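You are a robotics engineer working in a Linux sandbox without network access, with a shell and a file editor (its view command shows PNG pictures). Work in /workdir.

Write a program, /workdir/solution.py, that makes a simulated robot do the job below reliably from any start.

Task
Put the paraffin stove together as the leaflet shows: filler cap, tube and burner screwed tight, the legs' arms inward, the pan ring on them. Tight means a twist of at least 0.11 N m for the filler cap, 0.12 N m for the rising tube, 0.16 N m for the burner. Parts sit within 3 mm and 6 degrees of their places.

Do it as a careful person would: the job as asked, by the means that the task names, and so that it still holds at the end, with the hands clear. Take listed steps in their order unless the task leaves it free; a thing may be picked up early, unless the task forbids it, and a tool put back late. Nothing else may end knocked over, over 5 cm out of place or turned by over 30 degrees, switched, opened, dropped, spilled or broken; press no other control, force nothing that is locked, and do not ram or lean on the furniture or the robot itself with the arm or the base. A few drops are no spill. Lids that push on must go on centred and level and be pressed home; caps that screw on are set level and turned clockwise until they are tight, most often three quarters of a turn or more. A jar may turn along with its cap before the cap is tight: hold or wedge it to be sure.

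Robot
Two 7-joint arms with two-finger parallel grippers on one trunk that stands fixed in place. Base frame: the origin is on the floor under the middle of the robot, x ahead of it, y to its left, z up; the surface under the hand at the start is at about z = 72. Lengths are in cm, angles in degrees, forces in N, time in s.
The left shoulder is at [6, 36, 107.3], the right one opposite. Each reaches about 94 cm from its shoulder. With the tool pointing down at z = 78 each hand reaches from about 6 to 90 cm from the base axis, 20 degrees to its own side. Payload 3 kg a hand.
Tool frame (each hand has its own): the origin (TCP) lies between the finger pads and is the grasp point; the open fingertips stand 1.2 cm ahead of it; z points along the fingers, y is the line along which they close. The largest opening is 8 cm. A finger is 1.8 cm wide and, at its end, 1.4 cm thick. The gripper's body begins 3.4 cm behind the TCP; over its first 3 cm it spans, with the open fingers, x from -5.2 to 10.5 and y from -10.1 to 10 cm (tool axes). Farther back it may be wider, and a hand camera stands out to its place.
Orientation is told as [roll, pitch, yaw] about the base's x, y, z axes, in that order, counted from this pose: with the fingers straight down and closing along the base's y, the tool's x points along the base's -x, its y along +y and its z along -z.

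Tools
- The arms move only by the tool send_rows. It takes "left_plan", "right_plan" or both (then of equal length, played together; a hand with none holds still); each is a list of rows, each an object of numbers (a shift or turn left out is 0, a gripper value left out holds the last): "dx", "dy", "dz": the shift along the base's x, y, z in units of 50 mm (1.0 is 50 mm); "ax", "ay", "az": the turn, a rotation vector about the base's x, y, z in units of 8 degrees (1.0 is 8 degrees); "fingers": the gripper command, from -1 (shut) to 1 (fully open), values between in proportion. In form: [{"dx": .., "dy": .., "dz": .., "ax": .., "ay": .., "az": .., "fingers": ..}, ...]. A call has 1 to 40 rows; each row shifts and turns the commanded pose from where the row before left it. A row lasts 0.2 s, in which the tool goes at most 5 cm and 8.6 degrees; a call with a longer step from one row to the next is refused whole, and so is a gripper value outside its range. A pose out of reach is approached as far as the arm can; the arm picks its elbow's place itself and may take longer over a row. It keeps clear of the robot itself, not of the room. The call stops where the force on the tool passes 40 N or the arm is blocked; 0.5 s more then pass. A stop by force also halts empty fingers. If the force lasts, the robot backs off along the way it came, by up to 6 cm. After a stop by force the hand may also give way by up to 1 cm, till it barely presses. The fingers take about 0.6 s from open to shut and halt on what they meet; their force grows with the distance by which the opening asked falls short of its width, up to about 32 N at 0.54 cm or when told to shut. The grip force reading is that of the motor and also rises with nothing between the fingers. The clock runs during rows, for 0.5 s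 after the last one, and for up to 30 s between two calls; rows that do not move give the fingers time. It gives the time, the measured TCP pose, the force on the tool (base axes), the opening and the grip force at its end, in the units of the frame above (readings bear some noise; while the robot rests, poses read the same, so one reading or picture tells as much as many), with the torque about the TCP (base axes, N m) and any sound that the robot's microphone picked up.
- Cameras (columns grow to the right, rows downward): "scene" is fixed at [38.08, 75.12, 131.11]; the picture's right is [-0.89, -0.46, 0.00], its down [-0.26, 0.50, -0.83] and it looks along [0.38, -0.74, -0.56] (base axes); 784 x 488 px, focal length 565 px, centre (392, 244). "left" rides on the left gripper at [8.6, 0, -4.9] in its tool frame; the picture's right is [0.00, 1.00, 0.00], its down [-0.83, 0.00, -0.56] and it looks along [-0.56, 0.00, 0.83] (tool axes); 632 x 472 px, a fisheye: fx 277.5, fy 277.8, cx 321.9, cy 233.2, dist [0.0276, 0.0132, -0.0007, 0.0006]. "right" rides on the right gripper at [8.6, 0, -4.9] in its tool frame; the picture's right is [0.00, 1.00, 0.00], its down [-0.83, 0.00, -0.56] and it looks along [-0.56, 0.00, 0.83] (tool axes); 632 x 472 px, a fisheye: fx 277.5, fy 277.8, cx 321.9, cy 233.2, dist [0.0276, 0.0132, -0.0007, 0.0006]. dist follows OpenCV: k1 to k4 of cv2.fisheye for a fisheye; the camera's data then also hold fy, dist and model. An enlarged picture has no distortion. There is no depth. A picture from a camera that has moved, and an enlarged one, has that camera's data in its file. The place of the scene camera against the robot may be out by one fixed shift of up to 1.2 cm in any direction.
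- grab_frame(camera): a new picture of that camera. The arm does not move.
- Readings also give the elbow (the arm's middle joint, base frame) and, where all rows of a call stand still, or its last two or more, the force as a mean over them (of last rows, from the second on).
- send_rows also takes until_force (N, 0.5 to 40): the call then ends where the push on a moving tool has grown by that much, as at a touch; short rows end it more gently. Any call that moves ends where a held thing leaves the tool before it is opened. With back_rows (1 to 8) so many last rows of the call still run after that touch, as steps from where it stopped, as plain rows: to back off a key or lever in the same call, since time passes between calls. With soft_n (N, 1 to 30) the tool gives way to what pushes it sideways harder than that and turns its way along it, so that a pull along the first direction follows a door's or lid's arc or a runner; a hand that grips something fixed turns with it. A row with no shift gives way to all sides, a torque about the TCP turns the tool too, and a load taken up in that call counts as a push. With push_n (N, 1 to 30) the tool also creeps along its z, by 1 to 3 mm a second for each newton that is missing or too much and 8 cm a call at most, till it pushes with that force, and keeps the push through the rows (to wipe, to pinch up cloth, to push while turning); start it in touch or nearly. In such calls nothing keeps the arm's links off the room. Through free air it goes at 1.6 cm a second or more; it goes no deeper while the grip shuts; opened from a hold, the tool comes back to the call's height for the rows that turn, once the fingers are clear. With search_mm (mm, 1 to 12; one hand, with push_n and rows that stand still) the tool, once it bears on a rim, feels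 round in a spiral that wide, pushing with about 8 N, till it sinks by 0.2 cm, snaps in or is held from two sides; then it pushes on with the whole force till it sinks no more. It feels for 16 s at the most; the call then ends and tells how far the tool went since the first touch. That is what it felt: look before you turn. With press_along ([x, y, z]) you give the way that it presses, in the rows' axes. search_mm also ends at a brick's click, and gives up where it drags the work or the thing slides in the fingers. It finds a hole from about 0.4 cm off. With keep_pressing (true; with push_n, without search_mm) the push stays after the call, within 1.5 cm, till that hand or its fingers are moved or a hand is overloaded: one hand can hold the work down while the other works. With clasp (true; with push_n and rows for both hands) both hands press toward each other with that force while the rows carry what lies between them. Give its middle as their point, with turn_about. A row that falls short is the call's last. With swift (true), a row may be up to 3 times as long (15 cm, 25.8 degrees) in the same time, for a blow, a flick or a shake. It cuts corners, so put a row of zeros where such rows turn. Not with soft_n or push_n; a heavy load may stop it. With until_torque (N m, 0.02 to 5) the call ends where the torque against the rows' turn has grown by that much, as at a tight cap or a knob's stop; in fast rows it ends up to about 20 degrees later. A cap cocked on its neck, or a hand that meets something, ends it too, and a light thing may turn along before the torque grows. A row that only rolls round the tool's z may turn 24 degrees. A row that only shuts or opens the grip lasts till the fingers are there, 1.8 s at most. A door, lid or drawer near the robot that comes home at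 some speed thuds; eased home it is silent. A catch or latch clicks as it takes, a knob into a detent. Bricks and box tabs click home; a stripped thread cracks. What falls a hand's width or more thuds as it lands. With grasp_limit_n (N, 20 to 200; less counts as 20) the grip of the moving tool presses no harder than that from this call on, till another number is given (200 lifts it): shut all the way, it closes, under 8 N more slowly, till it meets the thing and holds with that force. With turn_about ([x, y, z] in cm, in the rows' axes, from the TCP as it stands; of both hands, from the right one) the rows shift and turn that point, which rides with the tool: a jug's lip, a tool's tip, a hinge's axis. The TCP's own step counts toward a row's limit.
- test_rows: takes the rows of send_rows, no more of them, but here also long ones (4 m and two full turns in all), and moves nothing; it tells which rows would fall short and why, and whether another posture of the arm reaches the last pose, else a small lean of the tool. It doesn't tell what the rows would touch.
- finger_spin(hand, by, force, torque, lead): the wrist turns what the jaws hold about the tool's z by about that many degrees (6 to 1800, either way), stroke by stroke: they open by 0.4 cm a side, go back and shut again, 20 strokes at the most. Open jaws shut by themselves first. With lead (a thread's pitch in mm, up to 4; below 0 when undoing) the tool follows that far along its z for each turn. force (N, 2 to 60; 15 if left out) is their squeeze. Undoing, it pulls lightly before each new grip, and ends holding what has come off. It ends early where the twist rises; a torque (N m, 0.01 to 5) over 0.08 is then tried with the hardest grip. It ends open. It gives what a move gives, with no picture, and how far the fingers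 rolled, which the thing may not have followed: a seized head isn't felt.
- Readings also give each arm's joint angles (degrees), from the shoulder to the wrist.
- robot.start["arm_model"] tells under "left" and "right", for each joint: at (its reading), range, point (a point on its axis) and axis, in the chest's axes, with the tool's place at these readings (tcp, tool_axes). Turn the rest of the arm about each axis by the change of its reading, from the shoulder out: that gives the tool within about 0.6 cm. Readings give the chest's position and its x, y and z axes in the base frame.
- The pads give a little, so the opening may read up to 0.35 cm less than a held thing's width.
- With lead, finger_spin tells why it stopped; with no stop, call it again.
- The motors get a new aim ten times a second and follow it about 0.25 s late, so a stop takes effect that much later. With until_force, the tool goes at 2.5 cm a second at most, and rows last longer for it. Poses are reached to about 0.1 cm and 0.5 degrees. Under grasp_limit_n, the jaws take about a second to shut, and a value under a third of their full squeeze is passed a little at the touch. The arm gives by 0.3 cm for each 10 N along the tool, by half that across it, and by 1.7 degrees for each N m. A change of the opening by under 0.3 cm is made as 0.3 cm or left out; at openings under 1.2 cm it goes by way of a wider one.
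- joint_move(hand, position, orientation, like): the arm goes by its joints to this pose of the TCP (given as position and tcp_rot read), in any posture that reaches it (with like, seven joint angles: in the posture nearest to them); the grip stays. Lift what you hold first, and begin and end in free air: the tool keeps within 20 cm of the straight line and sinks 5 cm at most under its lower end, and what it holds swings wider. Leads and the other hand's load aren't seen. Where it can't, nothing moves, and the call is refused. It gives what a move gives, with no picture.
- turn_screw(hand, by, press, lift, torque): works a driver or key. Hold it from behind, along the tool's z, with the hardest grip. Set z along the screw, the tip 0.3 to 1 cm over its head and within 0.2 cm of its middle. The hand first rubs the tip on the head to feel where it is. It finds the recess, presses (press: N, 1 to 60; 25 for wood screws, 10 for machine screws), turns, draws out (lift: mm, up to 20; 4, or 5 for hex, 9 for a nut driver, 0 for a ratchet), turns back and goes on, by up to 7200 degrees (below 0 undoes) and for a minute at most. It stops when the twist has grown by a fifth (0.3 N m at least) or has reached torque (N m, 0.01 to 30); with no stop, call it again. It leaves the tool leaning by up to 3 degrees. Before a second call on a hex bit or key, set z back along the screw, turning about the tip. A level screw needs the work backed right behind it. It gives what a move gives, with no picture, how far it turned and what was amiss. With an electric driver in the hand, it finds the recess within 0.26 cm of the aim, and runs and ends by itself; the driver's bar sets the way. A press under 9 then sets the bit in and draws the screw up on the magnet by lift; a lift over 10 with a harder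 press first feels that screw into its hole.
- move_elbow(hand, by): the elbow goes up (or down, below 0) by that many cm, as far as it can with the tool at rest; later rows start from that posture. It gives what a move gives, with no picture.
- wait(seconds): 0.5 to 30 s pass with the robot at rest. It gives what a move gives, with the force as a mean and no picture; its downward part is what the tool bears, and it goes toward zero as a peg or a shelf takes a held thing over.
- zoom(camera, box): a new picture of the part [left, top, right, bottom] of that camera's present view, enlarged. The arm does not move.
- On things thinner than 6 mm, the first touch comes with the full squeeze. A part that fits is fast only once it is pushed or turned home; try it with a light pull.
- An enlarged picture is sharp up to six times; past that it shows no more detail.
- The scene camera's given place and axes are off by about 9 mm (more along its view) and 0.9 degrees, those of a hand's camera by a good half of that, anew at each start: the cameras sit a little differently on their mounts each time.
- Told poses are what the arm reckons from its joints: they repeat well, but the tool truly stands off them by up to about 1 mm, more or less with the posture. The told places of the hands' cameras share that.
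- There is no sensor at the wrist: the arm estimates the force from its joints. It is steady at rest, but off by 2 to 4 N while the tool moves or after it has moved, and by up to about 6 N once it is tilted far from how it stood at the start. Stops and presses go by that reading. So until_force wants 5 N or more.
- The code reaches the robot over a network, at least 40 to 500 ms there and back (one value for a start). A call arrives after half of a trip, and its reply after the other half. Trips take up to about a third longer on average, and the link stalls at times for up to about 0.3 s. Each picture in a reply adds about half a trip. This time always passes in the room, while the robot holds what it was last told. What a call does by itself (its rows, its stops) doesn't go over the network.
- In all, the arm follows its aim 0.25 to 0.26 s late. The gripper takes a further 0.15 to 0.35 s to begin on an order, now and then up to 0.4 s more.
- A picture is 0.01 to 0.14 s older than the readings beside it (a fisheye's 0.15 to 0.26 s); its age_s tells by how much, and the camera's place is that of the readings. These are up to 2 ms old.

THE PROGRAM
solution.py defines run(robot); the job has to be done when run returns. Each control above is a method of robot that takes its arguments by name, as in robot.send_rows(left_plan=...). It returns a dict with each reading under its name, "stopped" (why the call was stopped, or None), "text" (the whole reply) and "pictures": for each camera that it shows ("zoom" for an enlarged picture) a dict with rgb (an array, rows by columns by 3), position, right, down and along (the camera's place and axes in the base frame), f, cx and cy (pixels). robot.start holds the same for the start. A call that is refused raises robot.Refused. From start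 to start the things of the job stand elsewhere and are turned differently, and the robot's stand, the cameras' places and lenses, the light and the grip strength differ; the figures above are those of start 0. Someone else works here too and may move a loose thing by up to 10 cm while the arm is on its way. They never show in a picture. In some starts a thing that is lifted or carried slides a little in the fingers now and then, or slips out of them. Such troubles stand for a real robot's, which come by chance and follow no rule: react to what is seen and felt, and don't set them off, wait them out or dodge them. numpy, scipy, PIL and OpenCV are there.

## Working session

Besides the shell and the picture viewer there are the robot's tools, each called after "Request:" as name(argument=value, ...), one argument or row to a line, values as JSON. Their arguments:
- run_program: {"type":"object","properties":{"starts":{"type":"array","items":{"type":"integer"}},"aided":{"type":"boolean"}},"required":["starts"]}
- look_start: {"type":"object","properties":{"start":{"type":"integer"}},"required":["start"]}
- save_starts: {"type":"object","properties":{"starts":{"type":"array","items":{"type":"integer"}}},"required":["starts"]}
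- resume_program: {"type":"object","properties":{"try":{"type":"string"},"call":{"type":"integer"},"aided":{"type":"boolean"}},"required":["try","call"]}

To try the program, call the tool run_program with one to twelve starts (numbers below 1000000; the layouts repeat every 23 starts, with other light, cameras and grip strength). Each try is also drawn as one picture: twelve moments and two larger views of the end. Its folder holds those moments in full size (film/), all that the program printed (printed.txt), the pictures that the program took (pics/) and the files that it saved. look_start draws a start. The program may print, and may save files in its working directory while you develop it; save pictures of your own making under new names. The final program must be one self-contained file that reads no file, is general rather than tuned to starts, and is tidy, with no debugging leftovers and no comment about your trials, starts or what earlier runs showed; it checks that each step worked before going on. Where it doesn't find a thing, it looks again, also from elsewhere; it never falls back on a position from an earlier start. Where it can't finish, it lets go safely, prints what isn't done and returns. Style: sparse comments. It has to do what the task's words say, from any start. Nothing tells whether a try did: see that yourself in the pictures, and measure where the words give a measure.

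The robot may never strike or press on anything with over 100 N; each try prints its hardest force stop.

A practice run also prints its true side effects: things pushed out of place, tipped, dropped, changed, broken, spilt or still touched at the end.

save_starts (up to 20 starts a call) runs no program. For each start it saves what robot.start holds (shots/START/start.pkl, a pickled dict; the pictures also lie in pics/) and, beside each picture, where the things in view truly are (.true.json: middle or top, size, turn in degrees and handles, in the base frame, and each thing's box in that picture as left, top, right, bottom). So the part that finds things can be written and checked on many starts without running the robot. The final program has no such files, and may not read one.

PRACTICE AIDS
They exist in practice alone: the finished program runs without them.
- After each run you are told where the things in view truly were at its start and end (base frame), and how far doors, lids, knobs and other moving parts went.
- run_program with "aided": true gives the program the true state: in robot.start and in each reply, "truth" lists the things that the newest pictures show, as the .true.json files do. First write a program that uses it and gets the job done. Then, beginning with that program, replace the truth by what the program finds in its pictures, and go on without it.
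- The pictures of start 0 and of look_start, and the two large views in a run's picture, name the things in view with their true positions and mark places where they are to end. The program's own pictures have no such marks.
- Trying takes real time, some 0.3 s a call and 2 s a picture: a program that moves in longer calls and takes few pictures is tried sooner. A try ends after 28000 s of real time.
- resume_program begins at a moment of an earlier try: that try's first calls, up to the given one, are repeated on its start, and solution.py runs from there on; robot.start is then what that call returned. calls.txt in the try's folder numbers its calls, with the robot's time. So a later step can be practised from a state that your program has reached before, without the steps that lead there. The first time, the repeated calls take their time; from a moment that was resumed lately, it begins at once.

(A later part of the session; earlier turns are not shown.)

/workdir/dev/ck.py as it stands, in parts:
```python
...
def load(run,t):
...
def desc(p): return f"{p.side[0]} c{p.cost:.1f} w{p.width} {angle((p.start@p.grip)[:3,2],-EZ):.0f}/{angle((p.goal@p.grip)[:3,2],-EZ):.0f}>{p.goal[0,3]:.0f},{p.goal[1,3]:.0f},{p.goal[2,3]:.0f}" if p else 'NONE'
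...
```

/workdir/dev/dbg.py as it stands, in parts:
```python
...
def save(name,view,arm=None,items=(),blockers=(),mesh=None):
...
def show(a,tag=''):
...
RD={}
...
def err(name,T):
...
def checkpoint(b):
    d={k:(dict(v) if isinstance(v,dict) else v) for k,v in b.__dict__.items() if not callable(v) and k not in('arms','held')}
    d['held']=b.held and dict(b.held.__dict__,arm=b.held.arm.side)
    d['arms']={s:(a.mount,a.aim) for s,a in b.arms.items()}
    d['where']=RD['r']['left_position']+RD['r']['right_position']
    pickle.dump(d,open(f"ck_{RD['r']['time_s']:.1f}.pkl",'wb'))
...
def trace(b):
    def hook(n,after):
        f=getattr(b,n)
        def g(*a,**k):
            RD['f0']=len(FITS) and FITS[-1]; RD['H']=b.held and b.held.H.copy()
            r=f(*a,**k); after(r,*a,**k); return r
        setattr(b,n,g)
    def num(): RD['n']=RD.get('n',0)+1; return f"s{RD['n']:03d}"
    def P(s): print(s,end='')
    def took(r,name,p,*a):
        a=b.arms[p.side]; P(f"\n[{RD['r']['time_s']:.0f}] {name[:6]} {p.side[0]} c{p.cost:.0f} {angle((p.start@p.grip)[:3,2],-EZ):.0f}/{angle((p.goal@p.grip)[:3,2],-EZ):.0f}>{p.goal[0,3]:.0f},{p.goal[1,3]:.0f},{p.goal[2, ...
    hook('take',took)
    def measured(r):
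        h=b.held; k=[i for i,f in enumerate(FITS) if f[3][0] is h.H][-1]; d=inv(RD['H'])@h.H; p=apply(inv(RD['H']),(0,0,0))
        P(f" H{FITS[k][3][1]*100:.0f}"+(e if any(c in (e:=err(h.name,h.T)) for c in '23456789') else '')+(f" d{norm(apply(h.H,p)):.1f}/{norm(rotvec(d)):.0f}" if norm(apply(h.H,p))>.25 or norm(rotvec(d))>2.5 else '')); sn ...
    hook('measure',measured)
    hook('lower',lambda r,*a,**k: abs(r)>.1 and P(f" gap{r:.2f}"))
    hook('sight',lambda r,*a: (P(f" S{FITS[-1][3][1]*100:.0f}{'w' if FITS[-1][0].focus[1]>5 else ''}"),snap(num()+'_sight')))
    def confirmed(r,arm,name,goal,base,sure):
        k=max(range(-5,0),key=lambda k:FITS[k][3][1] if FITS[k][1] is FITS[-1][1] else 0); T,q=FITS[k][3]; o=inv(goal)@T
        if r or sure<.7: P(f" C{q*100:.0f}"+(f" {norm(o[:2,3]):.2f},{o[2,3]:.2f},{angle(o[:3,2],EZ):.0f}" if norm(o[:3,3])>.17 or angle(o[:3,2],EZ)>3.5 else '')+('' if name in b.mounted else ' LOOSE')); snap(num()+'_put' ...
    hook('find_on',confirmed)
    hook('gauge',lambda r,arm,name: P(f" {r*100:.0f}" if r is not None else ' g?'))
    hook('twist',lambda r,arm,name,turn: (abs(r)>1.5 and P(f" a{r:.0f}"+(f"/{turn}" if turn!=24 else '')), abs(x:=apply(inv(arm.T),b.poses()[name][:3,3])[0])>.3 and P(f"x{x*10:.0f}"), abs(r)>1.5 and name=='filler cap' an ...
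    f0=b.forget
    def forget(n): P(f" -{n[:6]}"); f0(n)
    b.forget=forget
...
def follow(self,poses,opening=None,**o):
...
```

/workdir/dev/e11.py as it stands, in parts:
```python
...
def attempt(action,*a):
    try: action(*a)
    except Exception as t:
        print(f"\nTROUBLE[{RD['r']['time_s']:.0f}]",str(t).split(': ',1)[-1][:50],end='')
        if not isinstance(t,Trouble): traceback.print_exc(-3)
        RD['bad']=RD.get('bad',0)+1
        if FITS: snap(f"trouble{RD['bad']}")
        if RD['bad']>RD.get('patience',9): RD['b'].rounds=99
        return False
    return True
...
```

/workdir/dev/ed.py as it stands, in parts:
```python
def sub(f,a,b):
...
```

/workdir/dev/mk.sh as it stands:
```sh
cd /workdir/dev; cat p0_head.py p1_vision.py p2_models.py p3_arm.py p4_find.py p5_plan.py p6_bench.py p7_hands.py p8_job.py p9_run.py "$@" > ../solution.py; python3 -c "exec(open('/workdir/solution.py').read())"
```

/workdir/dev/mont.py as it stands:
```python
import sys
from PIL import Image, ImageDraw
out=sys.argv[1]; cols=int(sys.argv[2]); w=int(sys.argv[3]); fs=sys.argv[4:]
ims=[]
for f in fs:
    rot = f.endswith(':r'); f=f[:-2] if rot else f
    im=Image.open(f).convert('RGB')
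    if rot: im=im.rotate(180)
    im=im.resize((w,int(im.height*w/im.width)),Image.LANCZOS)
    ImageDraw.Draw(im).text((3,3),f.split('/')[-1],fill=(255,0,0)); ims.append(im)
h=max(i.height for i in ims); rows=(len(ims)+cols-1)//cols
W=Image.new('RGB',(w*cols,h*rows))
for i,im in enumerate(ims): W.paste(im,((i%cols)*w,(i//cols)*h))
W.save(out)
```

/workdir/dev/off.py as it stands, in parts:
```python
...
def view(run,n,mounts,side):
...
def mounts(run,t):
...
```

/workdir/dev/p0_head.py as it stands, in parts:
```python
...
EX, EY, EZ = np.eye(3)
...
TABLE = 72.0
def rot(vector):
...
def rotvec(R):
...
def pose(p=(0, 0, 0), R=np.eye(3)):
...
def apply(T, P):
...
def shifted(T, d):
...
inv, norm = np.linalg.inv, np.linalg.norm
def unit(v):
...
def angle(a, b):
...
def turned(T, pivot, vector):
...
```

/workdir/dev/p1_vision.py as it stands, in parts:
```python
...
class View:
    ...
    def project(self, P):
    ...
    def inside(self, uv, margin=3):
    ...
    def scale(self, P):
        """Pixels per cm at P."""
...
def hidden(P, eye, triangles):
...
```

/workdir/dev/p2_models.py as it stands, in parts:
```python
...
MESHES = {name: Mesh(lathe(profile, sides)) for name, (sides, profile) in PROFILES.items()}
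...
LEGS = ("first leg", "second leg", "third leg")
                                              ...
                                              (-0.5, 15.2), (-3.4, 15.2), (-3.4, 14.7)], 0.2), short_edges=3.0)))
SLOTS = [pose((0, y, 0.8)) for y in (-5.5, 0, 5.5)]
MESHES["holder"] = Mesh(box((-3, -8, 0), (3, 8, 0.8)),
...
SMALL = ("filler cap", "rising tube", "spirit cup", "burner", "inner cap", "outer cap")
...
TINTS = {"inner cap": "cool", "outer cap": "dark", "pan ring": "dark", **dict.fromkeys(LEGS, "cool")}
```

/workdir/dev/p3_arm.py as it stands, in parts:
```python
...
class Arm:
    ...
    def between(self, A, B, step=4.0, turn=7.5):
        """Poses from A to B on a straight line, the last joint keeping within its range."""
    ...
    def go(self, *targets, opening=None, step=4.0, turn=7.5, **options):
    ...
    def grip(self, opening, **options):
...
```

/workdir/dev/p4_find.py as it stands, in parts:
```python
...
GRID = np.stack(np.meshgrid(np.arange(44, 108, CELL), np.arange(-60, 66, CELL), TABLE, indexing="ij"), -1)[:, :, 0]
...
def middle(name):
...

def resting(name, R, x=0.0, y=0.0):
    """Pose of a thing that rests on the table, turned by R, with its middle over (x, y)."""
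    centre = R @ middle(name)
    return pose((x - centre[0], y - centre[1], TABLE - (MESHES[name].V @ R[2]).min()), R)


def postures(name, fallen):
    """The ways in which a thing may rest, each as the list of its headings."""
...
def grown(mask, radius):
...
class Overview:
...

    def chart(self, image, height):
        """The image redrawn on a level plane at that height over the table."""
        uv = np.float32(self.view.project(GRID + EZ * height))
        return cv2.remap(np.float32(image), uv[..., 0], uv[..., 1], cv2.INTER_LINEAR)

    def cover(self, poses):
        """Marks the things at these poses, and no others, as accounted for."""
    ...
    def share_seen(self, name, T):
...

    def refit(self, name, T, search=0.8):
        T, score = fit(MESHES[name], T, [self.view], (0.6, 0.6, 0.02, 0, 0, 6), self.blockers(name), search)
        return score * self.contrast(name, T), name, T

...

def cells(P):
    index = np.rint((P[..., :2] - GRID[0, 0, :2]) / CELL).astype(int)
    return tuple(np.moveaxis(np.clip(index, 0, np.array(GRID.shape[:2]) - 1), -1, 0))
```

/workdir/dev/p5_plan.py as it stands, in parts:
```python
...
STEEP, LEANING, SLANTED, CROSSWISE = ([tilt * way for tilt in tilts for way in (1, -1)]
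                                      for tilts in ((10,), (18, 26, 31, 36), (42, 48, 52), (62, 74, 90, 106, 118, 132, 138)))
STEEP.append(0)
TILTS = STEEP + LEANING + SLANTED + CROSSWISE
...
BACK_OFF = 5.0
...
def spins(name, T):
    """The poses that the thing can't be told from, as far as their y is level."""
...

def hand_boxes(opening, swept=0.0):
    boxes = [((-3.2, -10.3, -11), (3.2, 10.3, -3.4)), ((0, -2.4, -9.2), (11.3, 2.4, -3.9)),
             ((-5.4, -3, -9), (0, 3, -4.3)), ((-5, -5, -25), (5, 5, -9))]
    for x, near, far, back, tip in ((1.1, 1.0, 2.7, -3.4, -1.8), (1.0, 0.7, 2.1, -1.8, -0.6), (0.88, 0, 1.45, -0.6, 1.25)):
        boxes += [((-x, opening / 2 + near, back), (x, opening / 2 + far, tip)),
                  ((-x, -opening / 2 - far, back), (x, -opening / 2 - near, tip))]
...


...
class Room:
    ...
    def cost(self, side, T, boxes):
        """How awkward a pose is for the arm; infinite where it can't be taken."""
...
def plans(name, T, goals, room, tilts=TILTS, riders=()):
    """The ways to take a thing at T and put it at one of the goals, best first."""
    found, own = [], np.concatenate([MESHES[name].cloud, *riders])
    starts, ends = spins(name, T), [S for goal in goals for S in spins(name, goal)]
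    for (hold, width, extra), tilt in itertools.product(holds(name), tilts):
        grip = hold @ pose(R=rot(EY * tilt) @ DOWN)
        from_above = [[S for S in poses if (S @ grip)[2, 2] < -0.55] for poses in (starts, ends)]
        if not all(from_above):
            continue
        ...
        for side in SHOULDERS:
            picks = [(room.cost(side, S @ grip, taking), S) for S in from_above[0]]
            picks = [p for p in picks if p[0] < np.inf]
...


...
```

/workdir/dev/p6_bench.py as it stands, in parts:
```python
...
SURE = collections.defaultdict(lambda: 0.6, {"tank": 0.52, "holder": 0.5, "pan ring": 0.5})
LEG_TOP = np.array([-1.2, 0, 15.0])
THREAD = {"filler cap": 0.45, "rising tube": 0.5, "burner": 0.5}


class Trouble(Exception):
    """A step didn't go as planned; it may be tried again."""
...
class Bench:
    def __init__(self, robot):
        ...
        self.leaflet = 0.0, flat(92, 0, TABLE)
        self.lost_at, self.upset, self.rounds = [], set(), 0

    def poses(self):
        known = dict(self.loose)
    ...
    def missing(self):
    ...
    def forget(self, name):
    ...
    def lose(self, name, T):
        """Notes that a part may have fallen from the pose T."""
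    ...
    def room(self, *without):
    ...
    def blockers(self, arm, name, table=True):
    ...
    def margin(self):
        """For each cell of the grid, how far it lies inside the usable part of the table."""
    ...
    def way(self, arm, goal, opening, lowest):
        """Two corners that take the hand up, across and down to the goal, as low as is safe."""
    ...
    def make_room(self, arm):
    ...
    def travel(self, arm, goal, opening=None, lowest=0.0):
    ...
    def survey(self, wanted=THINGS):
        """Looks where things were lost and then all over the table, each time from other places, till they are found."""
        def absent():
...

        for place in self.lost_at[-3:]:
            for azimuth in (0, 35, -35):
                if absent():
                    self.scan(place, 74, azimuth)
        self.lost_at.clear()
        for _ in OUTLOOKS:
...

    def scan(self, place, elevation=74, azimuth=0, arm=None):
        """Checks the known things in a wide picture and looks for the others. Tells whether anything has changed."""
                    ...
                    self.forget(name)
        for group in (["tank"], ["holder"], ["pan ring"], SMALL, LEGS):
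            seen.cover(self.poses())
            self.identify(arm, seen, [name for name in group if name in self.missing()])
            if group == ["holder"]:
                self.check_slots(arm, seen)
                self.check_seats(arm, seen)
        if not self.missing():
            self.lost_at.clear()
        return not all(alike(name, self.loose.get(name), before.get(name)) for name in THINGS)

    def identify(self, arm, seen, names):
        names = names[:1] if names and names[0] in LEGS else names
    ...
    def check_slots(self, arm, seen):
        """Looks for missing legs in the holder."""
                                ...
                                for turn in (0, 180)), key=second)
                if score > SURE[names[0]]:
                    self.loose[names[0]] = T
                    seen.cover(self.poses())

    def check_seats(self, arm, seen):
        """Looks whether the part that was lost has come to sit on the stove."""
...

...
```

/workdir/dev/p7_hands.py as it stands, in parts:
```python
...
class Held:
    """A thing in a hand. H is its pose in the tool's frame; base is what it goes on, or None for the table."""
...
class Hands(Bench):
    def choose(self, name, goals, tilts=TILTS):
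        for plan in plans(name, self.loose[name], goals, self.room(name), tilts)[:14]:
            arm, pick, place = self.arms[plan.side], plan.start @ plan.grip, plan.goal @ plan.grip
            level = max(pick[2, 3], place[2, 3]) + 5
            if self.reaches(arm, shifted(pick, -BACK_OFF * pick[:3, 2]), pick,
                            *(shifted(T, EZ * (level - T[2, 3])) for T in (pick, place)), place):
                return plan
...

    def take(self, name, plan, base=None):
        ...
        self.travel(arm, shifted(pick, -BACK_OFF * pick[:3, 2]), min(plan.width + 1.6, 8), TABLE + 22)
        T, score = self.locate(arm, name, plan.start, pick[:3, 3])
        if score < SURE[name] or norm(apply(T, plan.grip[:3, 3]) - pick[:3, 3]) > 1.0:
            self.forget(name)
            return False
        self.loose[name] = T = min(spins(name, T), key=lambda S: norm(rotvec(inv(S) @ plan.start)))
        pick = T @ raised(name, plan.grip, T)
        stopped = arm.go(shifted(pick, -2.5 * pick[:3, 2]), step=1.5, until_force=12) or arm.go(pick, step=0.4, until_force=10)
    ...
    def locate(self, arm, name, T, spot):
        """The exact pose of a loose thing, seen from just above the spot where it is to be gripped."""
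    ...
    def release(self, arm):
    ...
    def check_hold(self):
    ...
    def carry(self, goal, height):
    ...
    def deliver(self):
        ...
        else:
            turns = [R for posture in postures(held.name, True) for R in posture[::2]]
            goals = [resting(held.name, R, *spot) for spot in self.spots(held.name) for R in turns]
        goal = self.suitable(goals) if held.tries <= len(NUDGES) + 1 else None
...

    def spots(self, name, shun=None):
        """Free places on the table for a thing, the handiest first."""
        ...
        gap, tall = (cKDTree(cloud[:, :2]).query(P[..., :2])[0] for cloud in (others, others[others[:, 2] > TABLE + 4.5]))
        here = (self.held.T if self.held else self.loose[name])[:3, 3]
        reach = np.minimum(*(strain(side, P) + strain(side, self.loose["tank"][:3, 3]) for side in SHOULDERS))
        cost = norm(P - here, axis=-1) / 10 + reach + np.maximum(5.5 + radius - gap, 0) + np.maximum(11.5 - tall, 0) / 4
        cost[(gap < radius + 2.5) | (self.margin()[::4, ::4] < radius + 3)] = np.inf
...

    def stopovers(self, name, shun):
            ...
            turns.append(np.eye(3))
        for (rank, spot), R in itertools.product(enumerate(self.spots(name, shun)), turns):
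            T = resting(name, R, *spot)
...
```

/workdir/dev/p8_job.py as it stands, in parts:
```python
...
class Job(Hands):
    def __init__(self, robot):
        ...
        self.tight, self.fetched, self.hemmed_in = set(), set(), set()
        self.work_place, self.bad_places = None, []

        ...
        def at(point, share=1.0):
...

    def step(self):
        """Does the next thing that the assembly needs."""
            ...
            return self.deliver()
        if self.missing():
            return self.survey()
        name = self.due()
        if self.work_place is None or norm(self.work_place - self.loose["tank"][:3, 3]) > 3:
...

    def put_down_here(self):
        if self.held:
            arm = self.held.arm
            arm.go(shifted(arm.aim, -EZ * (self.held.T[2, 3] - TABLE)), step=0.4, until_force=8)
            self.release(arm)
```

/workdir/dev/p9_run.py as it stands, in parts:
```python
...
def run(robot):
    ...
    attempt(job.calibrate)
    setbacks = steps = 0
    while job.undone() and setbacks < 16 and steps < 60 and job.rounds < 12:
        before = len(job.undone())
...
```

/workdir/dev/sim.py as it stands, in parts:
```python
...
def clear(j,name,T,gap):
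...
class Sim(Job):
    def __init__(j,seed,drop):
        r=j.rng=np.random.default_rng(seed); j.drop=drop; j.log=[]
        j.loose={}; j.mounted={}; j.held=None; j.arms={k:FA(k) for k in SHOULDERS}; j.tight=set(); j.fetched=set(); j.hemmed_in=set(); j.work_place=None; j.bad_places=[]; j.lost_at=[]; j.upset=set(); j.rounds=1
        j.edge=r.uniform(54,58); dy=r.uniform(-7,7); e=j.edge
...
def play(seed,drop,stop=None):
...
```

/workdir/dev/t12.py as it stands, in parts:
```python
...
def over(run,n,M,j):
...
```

View /tmp/m.png

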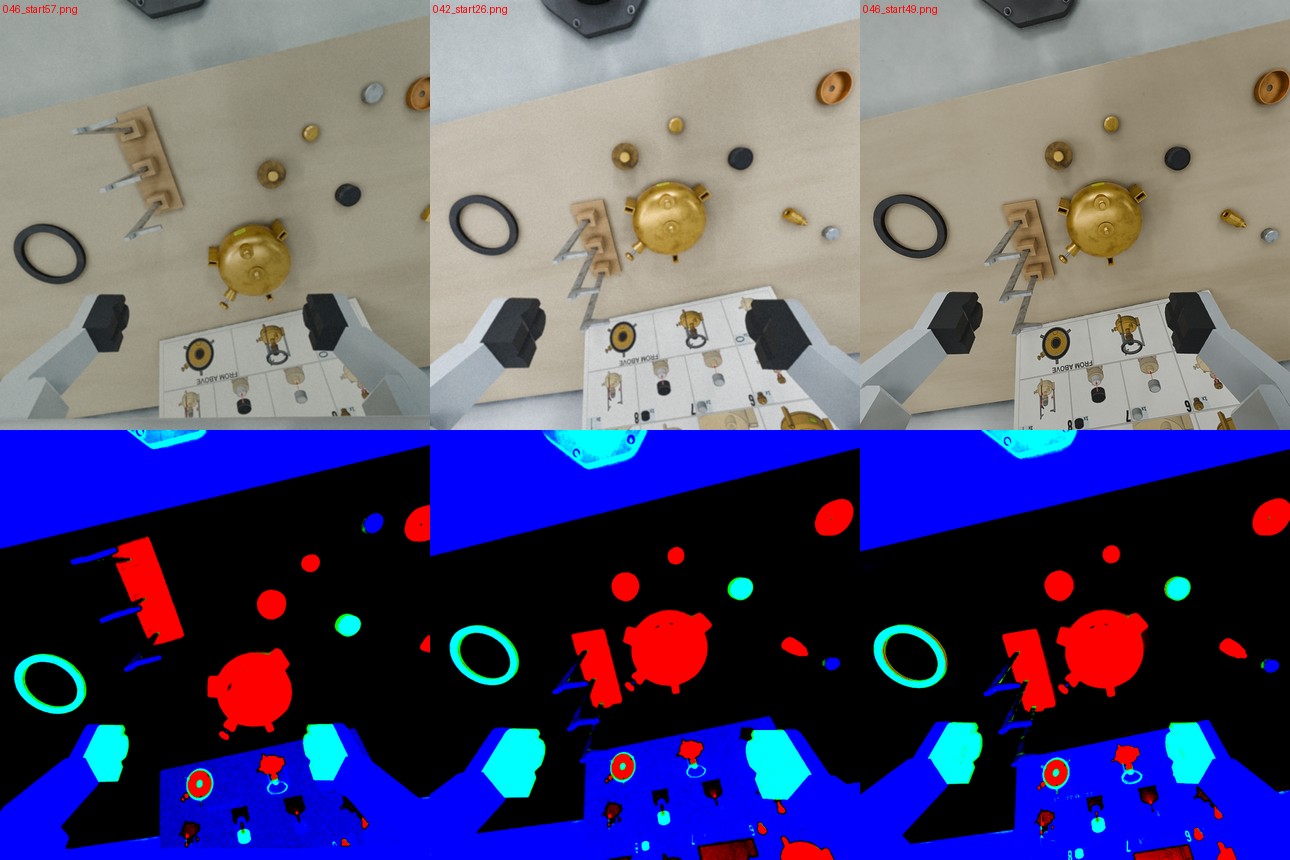

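```bash
cd /workdir/dev; mkdir -p old/v47; cp p?_*.py old/v47/; cat ed.py; python3 - <<'E'
exec(open('ed.py').read())
sub('p2_models.py','''SLOTS = [pose''','''LEG_TOP = np.array([-1.2, 0, 15.0])
LEG_ARM, LEG_SHAFT = np.linspace((-3.2, 0, 15.2), (0.3, 0, 15.2), 8), np.linspace((0, 0, 0.4), (0, 0, 15.6), 16)
SLOTS = [pose''')
sub('p6_bench.py','''LEG_TOP = np.array([-1.2, 0, 15.0])
''','')
sub('p4_find.py','''def resting(name''','''def hoop(name):
    """A circle of points within a round part."""
    return middle(name) + (MESHES[name].V[:, 0].max() - 0.7) * rot(np.outer(np.arange(0, 360, 20), EZ))[..., 0]


def resting(name''')
sub('p4_find.py','''    def chart(self, image, height):
        """The image redrawn on a level plane at that height over the table."""
        uv = np.float32(self.view.project(GRID + EZ * height))
        return cv2.remap(np.float32(image), uv[..., 0], uv[..., 1], cv2.INTER_LINEAR)
''','''    def at(self, image, P):
        uv = np.float32(self.view.project(P))
        return cv2.remap(np.float32(image), uv[..., 0], uv[..., 1], cv2.INTER_LINEAR)

    def chart(self, image, height):
        """The image redrawn on a level plane at that height over the table."""
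        return self.at(image, GRID + EZ * height)
''')
sub('p4_find.py','''    def refit(self, name, T, search=0.8):''','''    def lacks(self, name, T, play):
        """Whether the top of a steel or black part is in sight, and yet its colour doesn't show within that play."""
        P = apply(T, LEG_ARM if name in LEGS else hoop(name) + middle(name))
        P = P[self.view.inside(self.view.project(P), 12) & ~hidden(P, self.view.eye, np.concatenate(self.blockers(name)))]
        tint = grown(self.tints[TINTS[name]], play * self.view.scale(T[:3, 3]))
        return len(P) > 5 and self.at(tint, P[None]).mean() < 0.5

    def unexplained(self, name):
        """Charts of where a part's colour shows though no known thing has it, and of where it could show."""
        twins = [mask for other, (_, mask) in self.known.items() if TINTS.get(other) == TINTS[name]]
        free = self.clear * (1 - grown(np.maximum.reduce(twins + [0 * self.clear]), 3))
        tint = self.tints[TINTS[name]] * (1 - self.tints["dark"] * (TINTS[name] != "dark"))
        return self.chart(tint * free, 0), self.chart(free, 0)

    def refit(self, name, T, search=0.8):''')
sub('p4_find.py','''def cells(P):''','''def propped_pose(name, overviews, usable):
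    """The rough pose of a part that leans on other things, and how well the pictures agree on it."""
    charts = [(seen.view.eye, usable * np.array(seen.unexplained(name))) for seen in overviews]

    def evidence(P):
        colour, shown = sum(chart[(..., *cells(eye + (P - eye) * (eye[2] - TABLE) / (eye[2] - P[..., 2:])))] for eye, chart in charts)
        return colour / np.maximum(shown, 5) * (P[..., 2] > TABLE)

    space = GRID[::2, ::2, None] + np.outer(np.arange(0.3, 16, 0.6), EZ)
    seeds, rng = space[evidence(space) > 0.55], np.random.default_rng(0)
    if not len(seeds):
        return None, 0.0
    spine = (LEG_SHAFT if name in LEGS else hoop(name)) - middle(name)
    R = Rotation.random(30000, rng).as_matrix()
    centres = rng.choice(seeds, len(R)) - np.einsum("nij,nj->ni", R, rng.choice(spine, len(R)))
    for spread in np.geomspace(0.8, 0.05, 12):
        score = evidence(centres[:, None] + np.einsum("nij,kj->nki", R, spine)).mean(1)
        best = np.argsort(-score)[:40].repeat(60)
        noise = rng.normal(0, spread, (len(best), 6)) * (np.arange(len(best)) % 60 > 0)[:, None]
        centres, R = centres[best] + noise[:, :3], rot(8 * noise[:, 3:]) @ R[best]
    z = R[0, :, 2] * np.sign(R[0, 2, 2]) if name in (*LEGS, "pan ring") else EZ
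    x = unit(np.cross(EZ + 1e-3 * EX, z))
    return pose(centres[0], np.column_stack([x, np.cross(z, x), z])) @ pose(-middle(name)), score.max()


def cells(P):''')
sub('p5_plan.py','(62, 74, 90, 106, 118, 132, 138)','(62, 69, 74, 90, 106, 111, 118, 132, 138)')
sub('p5_plan.py','''def hand_boxes(''','''def skews(name, T):
    """The poses into which closing fingers turn a small part on its side, if they come down askew."""
    turns = (20, -20) if name in SMALL and abs(T[2, 2]) < 0.5 else ()
    return [S for turn in turns for S in spins(name, turned(T, apply(T, middle(name)), EZ * turn))]


def hand_boxes(''')
sub('p5_plan.py','''    starts, ends = spins(name, T), [S for goal in goals for S in spins(name, goal)]
''','''    square, askew, ends = spins(name, T), skews(name, T), [S for goal in goals for S in spins(name, goal)]
''')
sub('p5_plan.py','for poses in (starts, ends)]','for poses in (square + askew * (not extra), ends)]')
sub('p5_plan.py','picks = [(room.cost(side, S @ grip, taking), S) for S in from_above[0]]','picks = [(room.cost(side, S @ grip, taking) + angle(S[:3, 2], T[:3, 2]) / 7, S) for S in from_above[0]]')
sub('p6_bench.py','''                if score > SURE[names[0]]:
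''','''                if score > SURE[names[0]] and not seen.lacks(names[0], T, 0):
''')
sub('p6_bench.py','''        for group in (["tank"], ["holder"], ["pan ring"], SMALL, LEGS):
            seen.cover(self.poses())
            self.identify(arm, seen, [name for name in group if name in self.missing()])
            if group == ["holder"]:
                self.check_slots(arm, seen)
                self.check_seats(arm, seen)
        if not self.missing():
            self.lost_at.clear()
''','''        for group in (["tank"], ["holder"], ["pan ring"], SMALL, LEGS):
            seen.cover(self.poses())
            self.identify(arm, seen, [name for name in group if name in self.missing()])
            if group == ["holder"]:
                self.check_slots(arm, seen)
                self.check_stove(seen)
                self.check_seats(arm, seen)
        self.overviews.append(seen)
        if not self.missing():
            self.lost_at.clear()
''')
sub('p6_bench.py','''    def check_seats(''','''    def check_stove(self, seen):
        """Notes the parts that have come off the stove."""
        if "tank" in self.loose and seen.share_seen("tank", self.loose["tank"]) > 0.5:
            for name, T in self.poses().items():
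                if name in self.mounted and name in TINTS and seen.lacks(name, T, 0.7):
                    del self.mounted[name]
                    self.lose(name, T)

    def check_seats(''')
sub('p6_bench.py','''        self.lost_at, self.upset, self.rounds = [], set(), 0
''','''        self.lost_at, self.upset, self.rounds = [], set(), 0
        self.overviews = collections.deque(maxlen=21)
''')
sub('p6_bench.py','''        for place in self.lost_at[-3:]:
            for azimuth in (0, 35, -35):
                if absent():
                    self.scan(place, 74, azimuth)
''','''        self.overviews.clear()
        for place in self.lost_at[-3:]:
            for elevation, azimuth in ((77, 0), (62, 35), (62, -35)):
                if absent():
                    self.scan(place, elevation, azimuth)
''')
sub('p7_hands.py','''    def choose(self, name, goals, tilts=TILTS):
        for plan in plans(name, self.loose[name], goals, self.room(name), tilts)[:14]:
''','''    def choose(self, name, goals, tilts=TILTS):
        return self.first_reachable(plans(name, self.loose[name], goals, self.room(name), tilts))

    def first_reachable(self, options):
        for plan in options[:14]:
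''')
sub('p7_hands.py','''        T, score = self.locate(arm, name, plan.start, pick[:3, 3])
        if score < SURE[name] or norm(apply(T, plan.grip[:3, 3]) - pick[:3, 3]) > 1.0:
            self.forget(name)
            return False
        self.loose[name] = T = min(spins(name, T), key=lambda S: norm(rotvec(inv(S) @ plan.start)))
''','''        T, score = self.locate(arm, name, self.loose[name], pick[:3, 3])
        T = min(spins(name, T) + skews(name, T), key=lambda S: norm(rotvec(inv(S) @ plan.start)))
        if score < SURE[name] or norm(apply(T, plan.grip[:3, 3]) - pick[:3, 3]) > 1.0:
            self.forget(name)
            return False
        self.loose[name] = T
''')
sub('p7_hands.py','''    def spots(self, name, shun=None):''','''    def spots(self, name, here, shun=None):''')
sub('p7_hands.py','''        here = (self.held.T if self.held else self.loose[name])[:3, 3]
''','')
sub('p7_hands.py','cost = norm(P - here, axis=-1) / 10','cost = norm(P - here[:3, 3], axis=-1) / 10')
sub('p7_hands.py','for spot in self.spots(held.name) for','for spot in self.spots(held.name, held.T) for')
sub('p7_hands.py','enumerate(self.spots(name, shun))','enumerate(self.spots(name, here, shun))')
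s=open('p7_hands.py').read().rstrip('\n')+'''

    def put_down_here(self):
        if self.held:
            arm = self.held.arm
            arm.go(shifted(arm.aim, -EZ * (self.held.T[2, 3] - TABLE + 1)), step=0.3, until_force=7)
            arm.grip(min(arm.opening + 1.5, 8))
            self.release(arm)

    def rescue(self, name):
        """Looks for a part that leans on other things, pinches it and lets it settle on a free place."""
        for seen in self.overviews:
            seen.cover(self.poses())
        T, score = propped_pose(name, self.overviews, self.margin() > 0.7)
        if score < 0.55:
            return False
        goals = [resting(name, R, *spot) for spot in self.spots(name, T) for R in postures(name, True)[0][::8]]
        plan = self.first_reachable([p for p in plans(name, T, goals, self.room()) if name not in LEGS or p.width < 2])
        if not plan:
            return False
        arm, pick = self.arms[plan.side], plan.start @ plan.grip
        self.travel(arm, shifted(pick, -BACK_OFF * pick[:3, 2]), plan.width + 1.8, TABLE + 22)
        arm.go(pick, step=0.3, until_force=8)
        arm.grip(0, grasp_limit_n=200)
        self.held = Held(arm, name, plan.start)
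        try:
            if arm.opening < 0.1 or arm.go(shifted(arm.aim, 4 * EZ), step=0.4, until_force=10):
                raise Trouble(f"the {name} couldn't be lifted")
            self.carry(plan.goal, 4.5)
        finally:
            self.put_down_here()
            self.lose(name, arm.T)
        return True


'''
open('p7_hands.py','w').write(s)
sub('p8_job.py','''

    def put_down_here(self):
        if self.held:
            arm = self.held.arm
            arm.go(shifted(arm.aim, -EZ * (self.held.T[2, 3] - TABLE)), step=0.4, until_force=8)
            self.release(arm)
''','\n')
sub('p8_job.py','''        if self.missing():
            return self.survey()
''','''        if self.missing():
            return self.search()
''')
sub('p8_job.py','''    def step(self):''','''    def search(self):
        try:
            self.survey()
        except Trouble:
            if "tank" not in self.loose or not any(self.rescue(name) for name in self.missing() if name in TINTS):
                raise

    def step(self):''')
E
tail -c 300 p7_hands.py | cat -A | tail -5; tail -8 p8_job.py; head -3 p8_job.py
```

```text
def sub(f,a,b):
    s=open(f).read(); assert s.count(a)==1,(f,a[:80],s.count(a)); open(f,'w').write(s.replace(a,b))
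            self.put_down_here()$
            self.lose(name, arm.T)$
        return True$
$
$
                arm.calibrate()

    def put_aside(self):
        if self.held:
            self.held.base, self.held.tries = None, 1
            self.deliver()


# ---------------------------------------------------------------- the job

PITCH = {"filler cap": 0.15, "rising tube": 0.125, "burner": 0.125}
```

```bash
cd /workdir/dev; cat > t14.py <<'E'
exec(open('t12.py').read().split('if __name__')[0])
run='046_start52'; j=load(run,1049.6); M=mounts(run,903); j.loose.pop('third leg')
ov=[over(run,n,M,j) for n in (667,677,687,729,731,741,751,757,764,772,782,825,829,840)]
for name in ('third leg',):
    t0=time.time(); T,s=propped_pose(name,ov,j.margin()>.7); print(name,s,time.time()-t0,apply(T,LEG_SHAFT[[0,-1]]),angle(T[:3,2],EZ))
    for k in (0,6,10): save(f'/tmp/p{k}',ov[k].view,None,[(name,T)])
    t0=time.time(); goals=[resting(name,R,*spot) for spot in j.spots(name,T) for R in postures(name,True)[0][::8]]
    P=[p for p in plans(name,T,goals,j.room()) if p.width<2]; print(time.time()-t0,[desc(p) for p in P[:3]],[(p.start@p.grip)[:3,3] for p in P[:3]])
# parts that are not there
j.loose['third leg']=T
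for name in ('pan ring','inner cap','outer cap'):
    jj=copy.copy(j); jj.loose=dict(j.loose); jj.mounted=dict(j.mounted)
    for o in ov: o.known={}; o.cover(j.poses())
    print('absent',name,[round(propped_pose(name,[o for o in ov],j.margin()>.7)[1],2)])
for name in ('pan ring','outer cap'):
    P=j.poses(); t=P.pop(name)
    for o in ov: o.known={}; o.cover(P)
    T,s=propped_pose(name,ov,j.margin()>.7); print('present',name,s,T[:3,3]-t[:3,3],angle(T[:3,2],EZ))
E
python3 t14.py && python3 mont.py /tmp/m.png 3 430 /tmp/p0.png /tmp/p6.png /tmp/p10.png
```

```text
third leg 0.9027352 1.8065822124481201 [[ 64.108 -29.904  73.411]
 [ 62.754 -15.457  77.94 ]] 72.66697844568563
0.9652664661407471 ['r c4.9 w1 17/0>57,13,72', 'r c5.0 w1 17/0>55,17,72', 'r c5.4 w1 33/16>60,10,72'] [array([ 63.896, -27.641,  75.346]), array([ 63.896, -27.641,  75.346]), array([ 63.47 , -23.085,  76.978])]
absent pan ring [0.0]
absent inner cap [np.float32(0.22)]
absent outer cap [0.0]
present pan ring 1.0 [ 0.248 -0.006  0.401] 4.346992072664636
present outer cap 1.0 [-0.7   -0.233  0.793] 0.0
```

View /tmp/m.png

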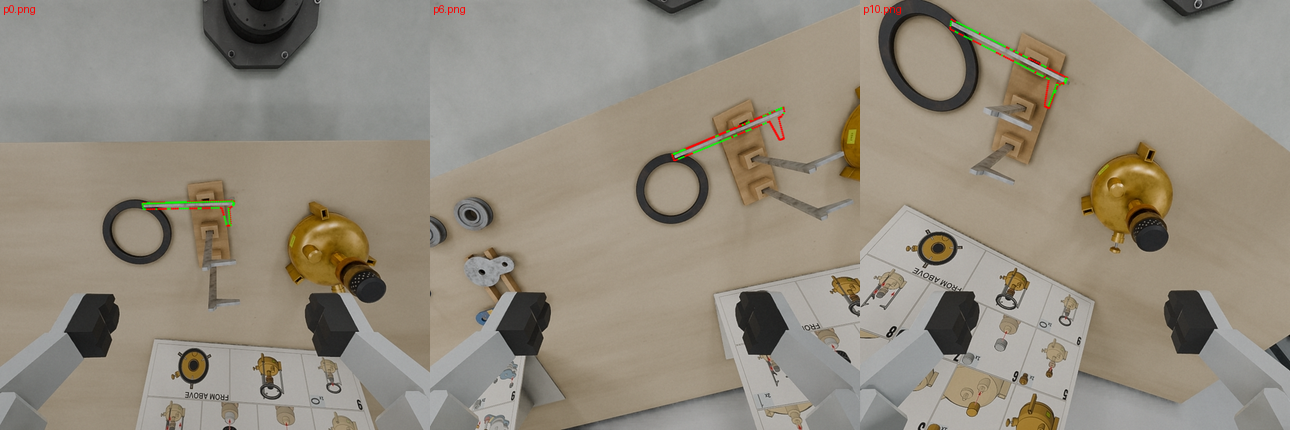

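```bash
cd /workdir/dev; python3 - <<'E'
exec(open('ed.py').read())
sub('p4_find.py','V[:, 0].max() - 0.7)','V[:, 0].max() - 0.35)')
sub('p7_hands.py','''        arm.go(pick, step=0.3, until_force=8)
        arm.grip(0, grasp_limit_n=200)
''','''        if arm.go(shifted(pick, pick[:3, 2]), step=0.25, until_force=7):
            arm.go(shifted(arm.aim, -0.15 * pick[:3, 2]))
        arm.grip(0, grasp_limit_n=200)
''')
sub('dbg.py',"k not in('arms','held')","k not in('arms','held','overviews')")
sub('dbg.py','''    f0=b.forget
''','''    hook('rescue',lambda r,name: P(f" RESCUE {name} {r}"))
    hook('put_down_here',lambda r: 0)
    f1=b.lose
    def lose(n,T): P(f" !{n[:6]}"); f1(n,T)
    b.lose=lose
    f0=b.forget
''')
s=open('dbg.py').read()+'''
_pp=propped_pose
def propped_pose(name,ov,us):
    T,s=_pp(name,ov,us); print(f"\\n propped {name} {s:.2f} n{len(ov)}",'' if T is None else f"{apply(T,middle(name)).round(1)} t{angle(T[:3,2],EZ):.0f} {err(name,T)}",end=''); return T,s
'''
open('dbg.py','w').write(s)
E
python3 t14.py; sh mk.sh dbg.py e11.py; grep -n " 903.4 \| 905.1 " ../runs/046_start52/calls.txt
```

```text
third leg 0.9027352 1.862903356552124 [[ 64.108 -29.904  73.411]
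 [ 62.754 -15.457  77.94 ]] 72.66697844568563
1.0194501876831055 ['r c4.9 w1 17/0>57,13,72', 'r c5.0 w1 17/0>55,17,72', 'r c5.4 w1 33/16>60,10,72'] [array([ 63.896, -27.641,  75.346]), array([ 63.896, -27.641,  75.346]), array([ 63.47 , -23.085,  76.978])]
absent pan ring [0.0]
absent inner cap [np.float32(0.17)]
absent outer cap [0.0]
present pan ring 0.9990008 [ 0.266 -0.039  0.268] 4.233355644558366
present outer cap 1.0 [ 0.035 -0.2    0.57 ] 0.0
611:611 903.4 s send_rows
612:612 905.1 s send_rows
```

Request:
resume_program(
  try="046_start52",
  call=611,
  aided=true,
)

```text
start 52: the program ran to its end; ended at 1837 s after 579 calls; force stops 0; side effects: none; picture: runs/047_start52/film.png
truly, at the start (base frame, cm): stove tank middle [80.0, 4.8, 76.0], turned 46.0 degrees; stove leg middle [62.3, -18.0, 80.8], turned -84.0 degrees; stove leg middle [67.8, -17.4, 80.8], turned -84.0 degrees; stove leg middle [73.3, -16.8, 80.8], turned -84.0 degrees; pan ring middle [69.4, -32.1, 72.4], turned 108.0 degrees; spirit cup middle [60.4, 8.9, 72.6], turned -60.0 degrees; inner burner cap middle [66.2, 16.4, 72.6], turned -44.0 degrees; outer burner cap middle [82.5, 20.0, 72.9], turned 15.0 degrees; filler cap middle [60.4, -3.1, 72.7], turned 155.0 degrees; rising tube middle [62.7, 32.4, 73.1], turned 40.0 degrees; burner middle [67.9, 22.6, 74.0], turned -35.0 degrees; leg holder middle [68.2, -18.8, 73.8], turned -84.0 degrees
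truly, at the end (base frame, cm): stove tank middle [72.4, 2.0, 76.0], turned -14.0 degrees; stove leg middle [63.3, 28.9, 72.6], turned -174.0 degrees; stove leg middle [67.8, -17.4, 80.8], turned -84.0 degrees; stove leg middle [73.3, -16.8, 80.8], turned -84.0 degrees; pan ring middle [69.4, -32.1, 72.4], turned 108.0 degrees; spirit cup middle [71.5, 1.4, 83.0], turned -83.0 degrees; outer burner cap middle [71.5, 1.2, 86.8], turned -4.0 degrees; filler cap middle [70.5, -2.8, 79.9], turned 94.0 degrees; rising tube middle [71.5, 1.4, 81.4], turned 108.0 degrees; burner middle [71.5, 1.4, 84.7], turned -80.0 degrees

 propped third leg 0.99 n18 [ 63.4 -22.7  75.8] t72 e(15,-4,16)y-91 !third  RESCUE third leg True
 propped third leg 1.00 n15 [63.1 18.3 74.4] t79 e(8,-12,18)y-90 !third  RESCUE third leg True
 propped third leg 1.00 n15 [67.8 25.9 74.3] t79 e(-1,-14,17)y-90 !third  RESCUE third leg True
 propped third leg 1.00 n15 [62.7 30.2 74.4] t80 e(-2,-14,18)y-90 !third  RESCUE third leg TrueNot done: first leg, second leg, third leg, pan ring
TRUE leg(192,147,-94)t79 leg(47,-161,-12)t2 leg(82,-118,-12)t2 pan(60,-330,-172)t0
```

```bash
cd /workdir/dev; python3 - <<'E'
exec(open('ed.py').read())
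sub('p7_hands.py','''        goals = [resting(name, R, *spot) for spot in self.spots(name, T) for R in postures(name, True)[0][::8]]
''','''        tipped = [R @ rot(EZ * 20) for R in postures(name, True)[0][::8]]
        goals = [shifted(resting(name, R, *spot), 1.5 * EZ) for spot in self.spots(name, T) for R in tipped]
''')
sub('p7_hands.py','self.carry(plan.goal, 4.5)','self.carry(plan.goal, 3)')
sub('p7_hands.py','(self.held.T[2, 3] - TABLE + 1)), step=0.3','(arm.aim[2, 3] - TABLE)), step=0.3')
sub('p9_run.py','''            setbacks = steps = 0
''','''            setbacks = steps = job.searches = 0
''')
sub('p9_run.py','job.rounds < 12','job.searches < 4')
sub('p8_job.py','''        except Trouble:
            if "tank" not''','''        except Trouble:
            self.searches += 1
            if "tank" not''')
sub('p8_job.py','self.work_place, self.bad_places = None, []','self.work_place, self.bad_places, self.searches = None, [], 0')
sub('e11.py',"RD['b'].rounds=99","RD['b'].searches=99")
sub('sim.py',"j.rounds=1","j.rounds=1; j.searches=0")
sub('t14.py',"goals=[resting(name,R,*spot) for","goals=[shifted(resting(name,R@rot(EZ*20),*spot),1.5*EZ) for")
E
python3 t14.py | head -3; sh mk.sh dbg.py e11.py
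```

```text
third leg 0.9027352 1.6315910816192627 [[ 64.108 -29.904  73.411]
 [ 62.754 -15.457  77.94 ]] 72.66697844568563
0.819385290145874 ['r c5.4 w1 17/20>55,17,75', 'r c5.5 w1 17/20>55,23,75', 'r c6.0 w1 17/20>59,25,75'] [array([ 63.876, -27.433,  74.676]), array([ 63.876, -27.433,  74.676]), array([ 63.876, -27.433,  74.676])]
```

Request:
resume_program(
  try="046_start52",
  call=611,
  aided=true,
)

```text
start 52: the program crashed; ended at 904 s after 2 calls; force stops 0; side effects: ps leg is still touched; picture: runs/048_start52/film.png
truly, at the start (base frame, cm): stove tank middle [80.0, 4.8, 76.0], turned 46.0 degrees; stove leg middle [62.3, -18.0, 80.8], turned -84.0 degrees; stove leg middle [67.8, -17.4, 80.8], turned -84.0 degrees; stove leg middle [73.3, -16.8, 80.8], turned -84.0 degrees; pan ring middle [69.4, -32.1, 72.4], turned 108.0 degrees; spirit cup middle [60.4, 8.9, 72.6], turned -60.0 degrees; inner burner cap middle [66.2, 16.4, 72.6], turned -44.0 degrees; outer burner cap middle [82.5, 20.0, 72.9], turned 15.0 degrees; filler cap middle [60.4, -3.1, 72.7], turned 155.0 degrees; rising tube middle [62.7, 32.4, 73.1], turned 40.0 degrees; burner middle [67.9, 22.6, 74.0], turned -35.0 degrees; leg holder middle [68.2, -18.8, 73.8], turned -84.0 degrees
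truly, at the end (base frame, cm): stove tank middle [72.4, 2.0, 76.0], turned -14.0 degrees; stove leg middle [62.5, -18.0, 96.1], turned -84.0 degrees; stove leg middle [67.8, -17.4, 80.8], turned -84.0 degrees; stove leg middle [73.3, -16.8, 80.8], turned -84.0 degrees; pan ring middle [69.4, -32.1, 72.4], turned 108.0 degrees; spirit cup middle [71.5, 1.4, 83.0], turned -83.0 degrees; outer burner cap middle [71.5, 1.2, 86.8], turned -4.0 degrees; filler cap middle [70.5, -2.8, 79.9], turned 94.0 degrees; rising tube middle [71.5, 1.4, 81.4], turned 108.0 degrees; burner middle [71.5, 1.4, 84.7], turned -80.0 degrees; leg holder middle [68.2, -18.8, 73.8], turned -84.0 degrees
no checkpoint
```

```bash
cd /workdir/runs; cat 048_start52/calls.txt | tail -3; cat 048_start52/printed.txt | tail -5; head -3 047_start52/calls.txt; sed -n 609,615p 047_start52/calls.txt; ls 047_start52/ck_* | head -20; python3 - <<'E'
import pickle,glob
for f in glob.glob('/workdir/runs/04[678]_start52/ck_90*.pkl'):
    d=pickle.load(open(f,'rb')); print(f,d['where'],d['held'] and d['held']['name'])
E
```

```text
611 903.7 s send_rows
612 903.9 s grab_frame
613 904.3 s grab_frame
no checkpoint
1 0.1 s grab_frame
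2 0.5 s grab_frame
3 0.8 s grab_frame
609 901.1 s zoom
610 901.8 s test_rows
611 903.4 s send_rows
612 903.5 s grab_frame
613 903.9 s grab_frame
614 905.6 s send_rows
615 907.1 s send_rows
047_start52/ck_1159.9.pkl
047_start52/ck_1388.6.pkl
047_start52/ck_1612.1.pkl
047_start52/ck_903.4.pkl
/workdir/runs/046_start52/ck_903.4.pkl [39.91, 39.98, 103.97, 62.45, -17.96, 101.08] None
/workdir/runs/047_start52/ck_903.4.pkl [39.91, 39.97, 103.96, 62.46, -17.97, 101.08] None
```

```bash
cd /workdir/dev; cat e12.py; echo ------; head -30 e13.py
```

```text
def pads(arm,tag):
    v=arm.look(arm.T[:3,3],1.9); Image.fromarray(v.rgb).save(tag+'.png')
def run(robot):
    R=dict(robot.start); arm=Arm(robot,'right',R); RD['r']=R
    def st(tag):
        pads(arm,tag); print(tag,arm.opening,arm.reading('grasp_force'),arm.reading('force'),[(t['centre'],t['tilt']) for t in truth(R,'stove leg')],arm.T[:3,3])
    st('pad0')
    for i,o in enumerate((0.8,1.2,1.6,2.0)):
        arm.grip(o); st(f'pad{i+1}')
    arm.go(shifted(arm.aim,EZ*1.5),step=.5); st('pad5')
------
def legz(T):
    c=apply(T,(-1.45,0,8)); return min(truth(RD['r'],'stove leg'),key=lambda t:norm(t['centre']-c))
rng=np.random.default_rng(1)
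def cycle(b,arm,name,grip,limit,noise,lift=1.0):
    T=b.loose[name]; pick=T@grip
    arm.go(shifted(pick,-5*pick[:3,2]),opening=5.5,step=2)
    T,s=b.locate(arm,name,T,pick[:3,3]); b.loose[name]=T; pick=T@grip
    RD['k']=RD.get('k',0)+1
    snap(f"loc{RD['k']:02d}",[i for i,f in enumerate(FITS) if f[3][0] is T][-1])
    print(f"\n{RD['k']} L{s*100:.0f} {err(name,T)} lean{np.degrees(T[2,:2]).round(1)}",end='')
    arm.go(pick,step=1.0); arm.settle(pick)
    arm.grip(0,grasp_limit_n=limit); w=arm.opening
    if w>3:
        b.held=Held(arm,name,T); b.held.H[1,3]-=apply(b.held.H,grip[:3,3])[1]; del b.loose[name]
        b.lift(); b.measure(); print(err(name,b.held.T),end='')
        S=min(b.free_slots(),key=lambda S:norm((S-T)[:3,3])); S=min((S,S@flat(0,0,0,180)),key=lambda S:norm(S-T))
        up=shifted(S,EZ*3.3)@inv(b.held.H); arm.go(up); arm.settle(up)
        print(f" g{b.lower(S):.2f}",end='')
        arm.go(shifted(arm.aim,EZ*1))
        arm.grip(4.8); b.held=None; b.loose[name]=S
    else: arm.grip(5.5)
    arm.look(arm.T[:3,3],3); up=legz(T)['centre'][2]-80.8
    print(f" {w*100:.0f}"+(f"STUCK" if up>.25 else ''),end='')
    arm.go(shifted(arm.aim,-5*arm.aim[:3,2]),step=2)
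    return up<=.25
def run(robot):
    b=Job(robot); name='second leg'; arm=b.arms['right']; T=b.loose[name]
    for n,tilt in ((8,0),(6,26)):
        grips=[flat(-1.45,0,15.25,a)@pose(R=rot(EY*t)@DOWN) for a in (90,270) for t in (tilt,-tilt)]
        grip=min(grips,key=lambda g:abs(roll_of('right',T@g))+100*(T@g)[0,2]*-1); pick=T@grip
```

```bash
cd /workdir/dev; cat > e14.py <<'E'
# practice only: lets go of parts at random points of their way
DROP=dict(parts=LEGS+('pan ring',),p=.7,only=True)
_init2=Job.__init__
def init2(b,robot):
    _init2(b,robot); rng=np.random.default_rng(int(abs(robot.start['left_position'][0])*1000)); done=set(); carry=b.carry; RD['patience']=24
    if DROP['only']:
        und=b.undone; b.undone=lambda: [n for n in und() if n in DROP['parts']]
    def dropping(goal,height):
        h=b.held
        if h.name in DROP['parts'] and h.name not in done and h.base=='tank':
            done.add(h.name)
            if rng.random()<DROP['p']:
                arm=h.arm; b.make_room(arm); G=shifted(goal,EZ*height)@inv(h.H); A,B=b.way(arm,G,arm.opening,0)
                path=arm.between(arm.aim,A,1)+arm.between(A,B,2)+arm.between(B,G,1); k=int(rng.integers(len(path)))
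                arm.follow(path[:k+1]); c=apply(h.T,middle(h.name)); arm.grip(min(8,arm.opening+2.5)); arm.grip(8); 
                print(f" LETGO@{c[0]:.0f},{c[1]:.0f},{c[2]:.0f}",end=''); b.check_hold()
        return carry(goal,height)
    b.carry=dropping
    ident=b.search
    def search():
        m=b.missing(); ident()
        for n in m:
            if n in b.loose and n in b.upset: T=b.loose[n]; c=apply(T,middle(n)); print(f" found({c[0]:.0f},{c[1]:.0f},t{angle(T[:3,2],EZ):.0f}){err(n,T)}",end='')
    b.search=search
Job.__init__=init2
E
python3 - <<'E'
exec(open('/workdir/dev/ed.py').read())
sub('/workdir/dev/e11.py','''print(f"\\nTROUBLE[{RD['r']['time_s']:.0f}]",str(t).split(': ',1)[-1][:50],end='')''','''print(f" TROUBLE[{RD['r']['time_s']:.0f}]",str(t).split(': ',1)[-1].replace('the ','')[:36],end=';')''')
E
sh mk.sh dbg.py e11.py e14.py
```

```text
(no output)
```

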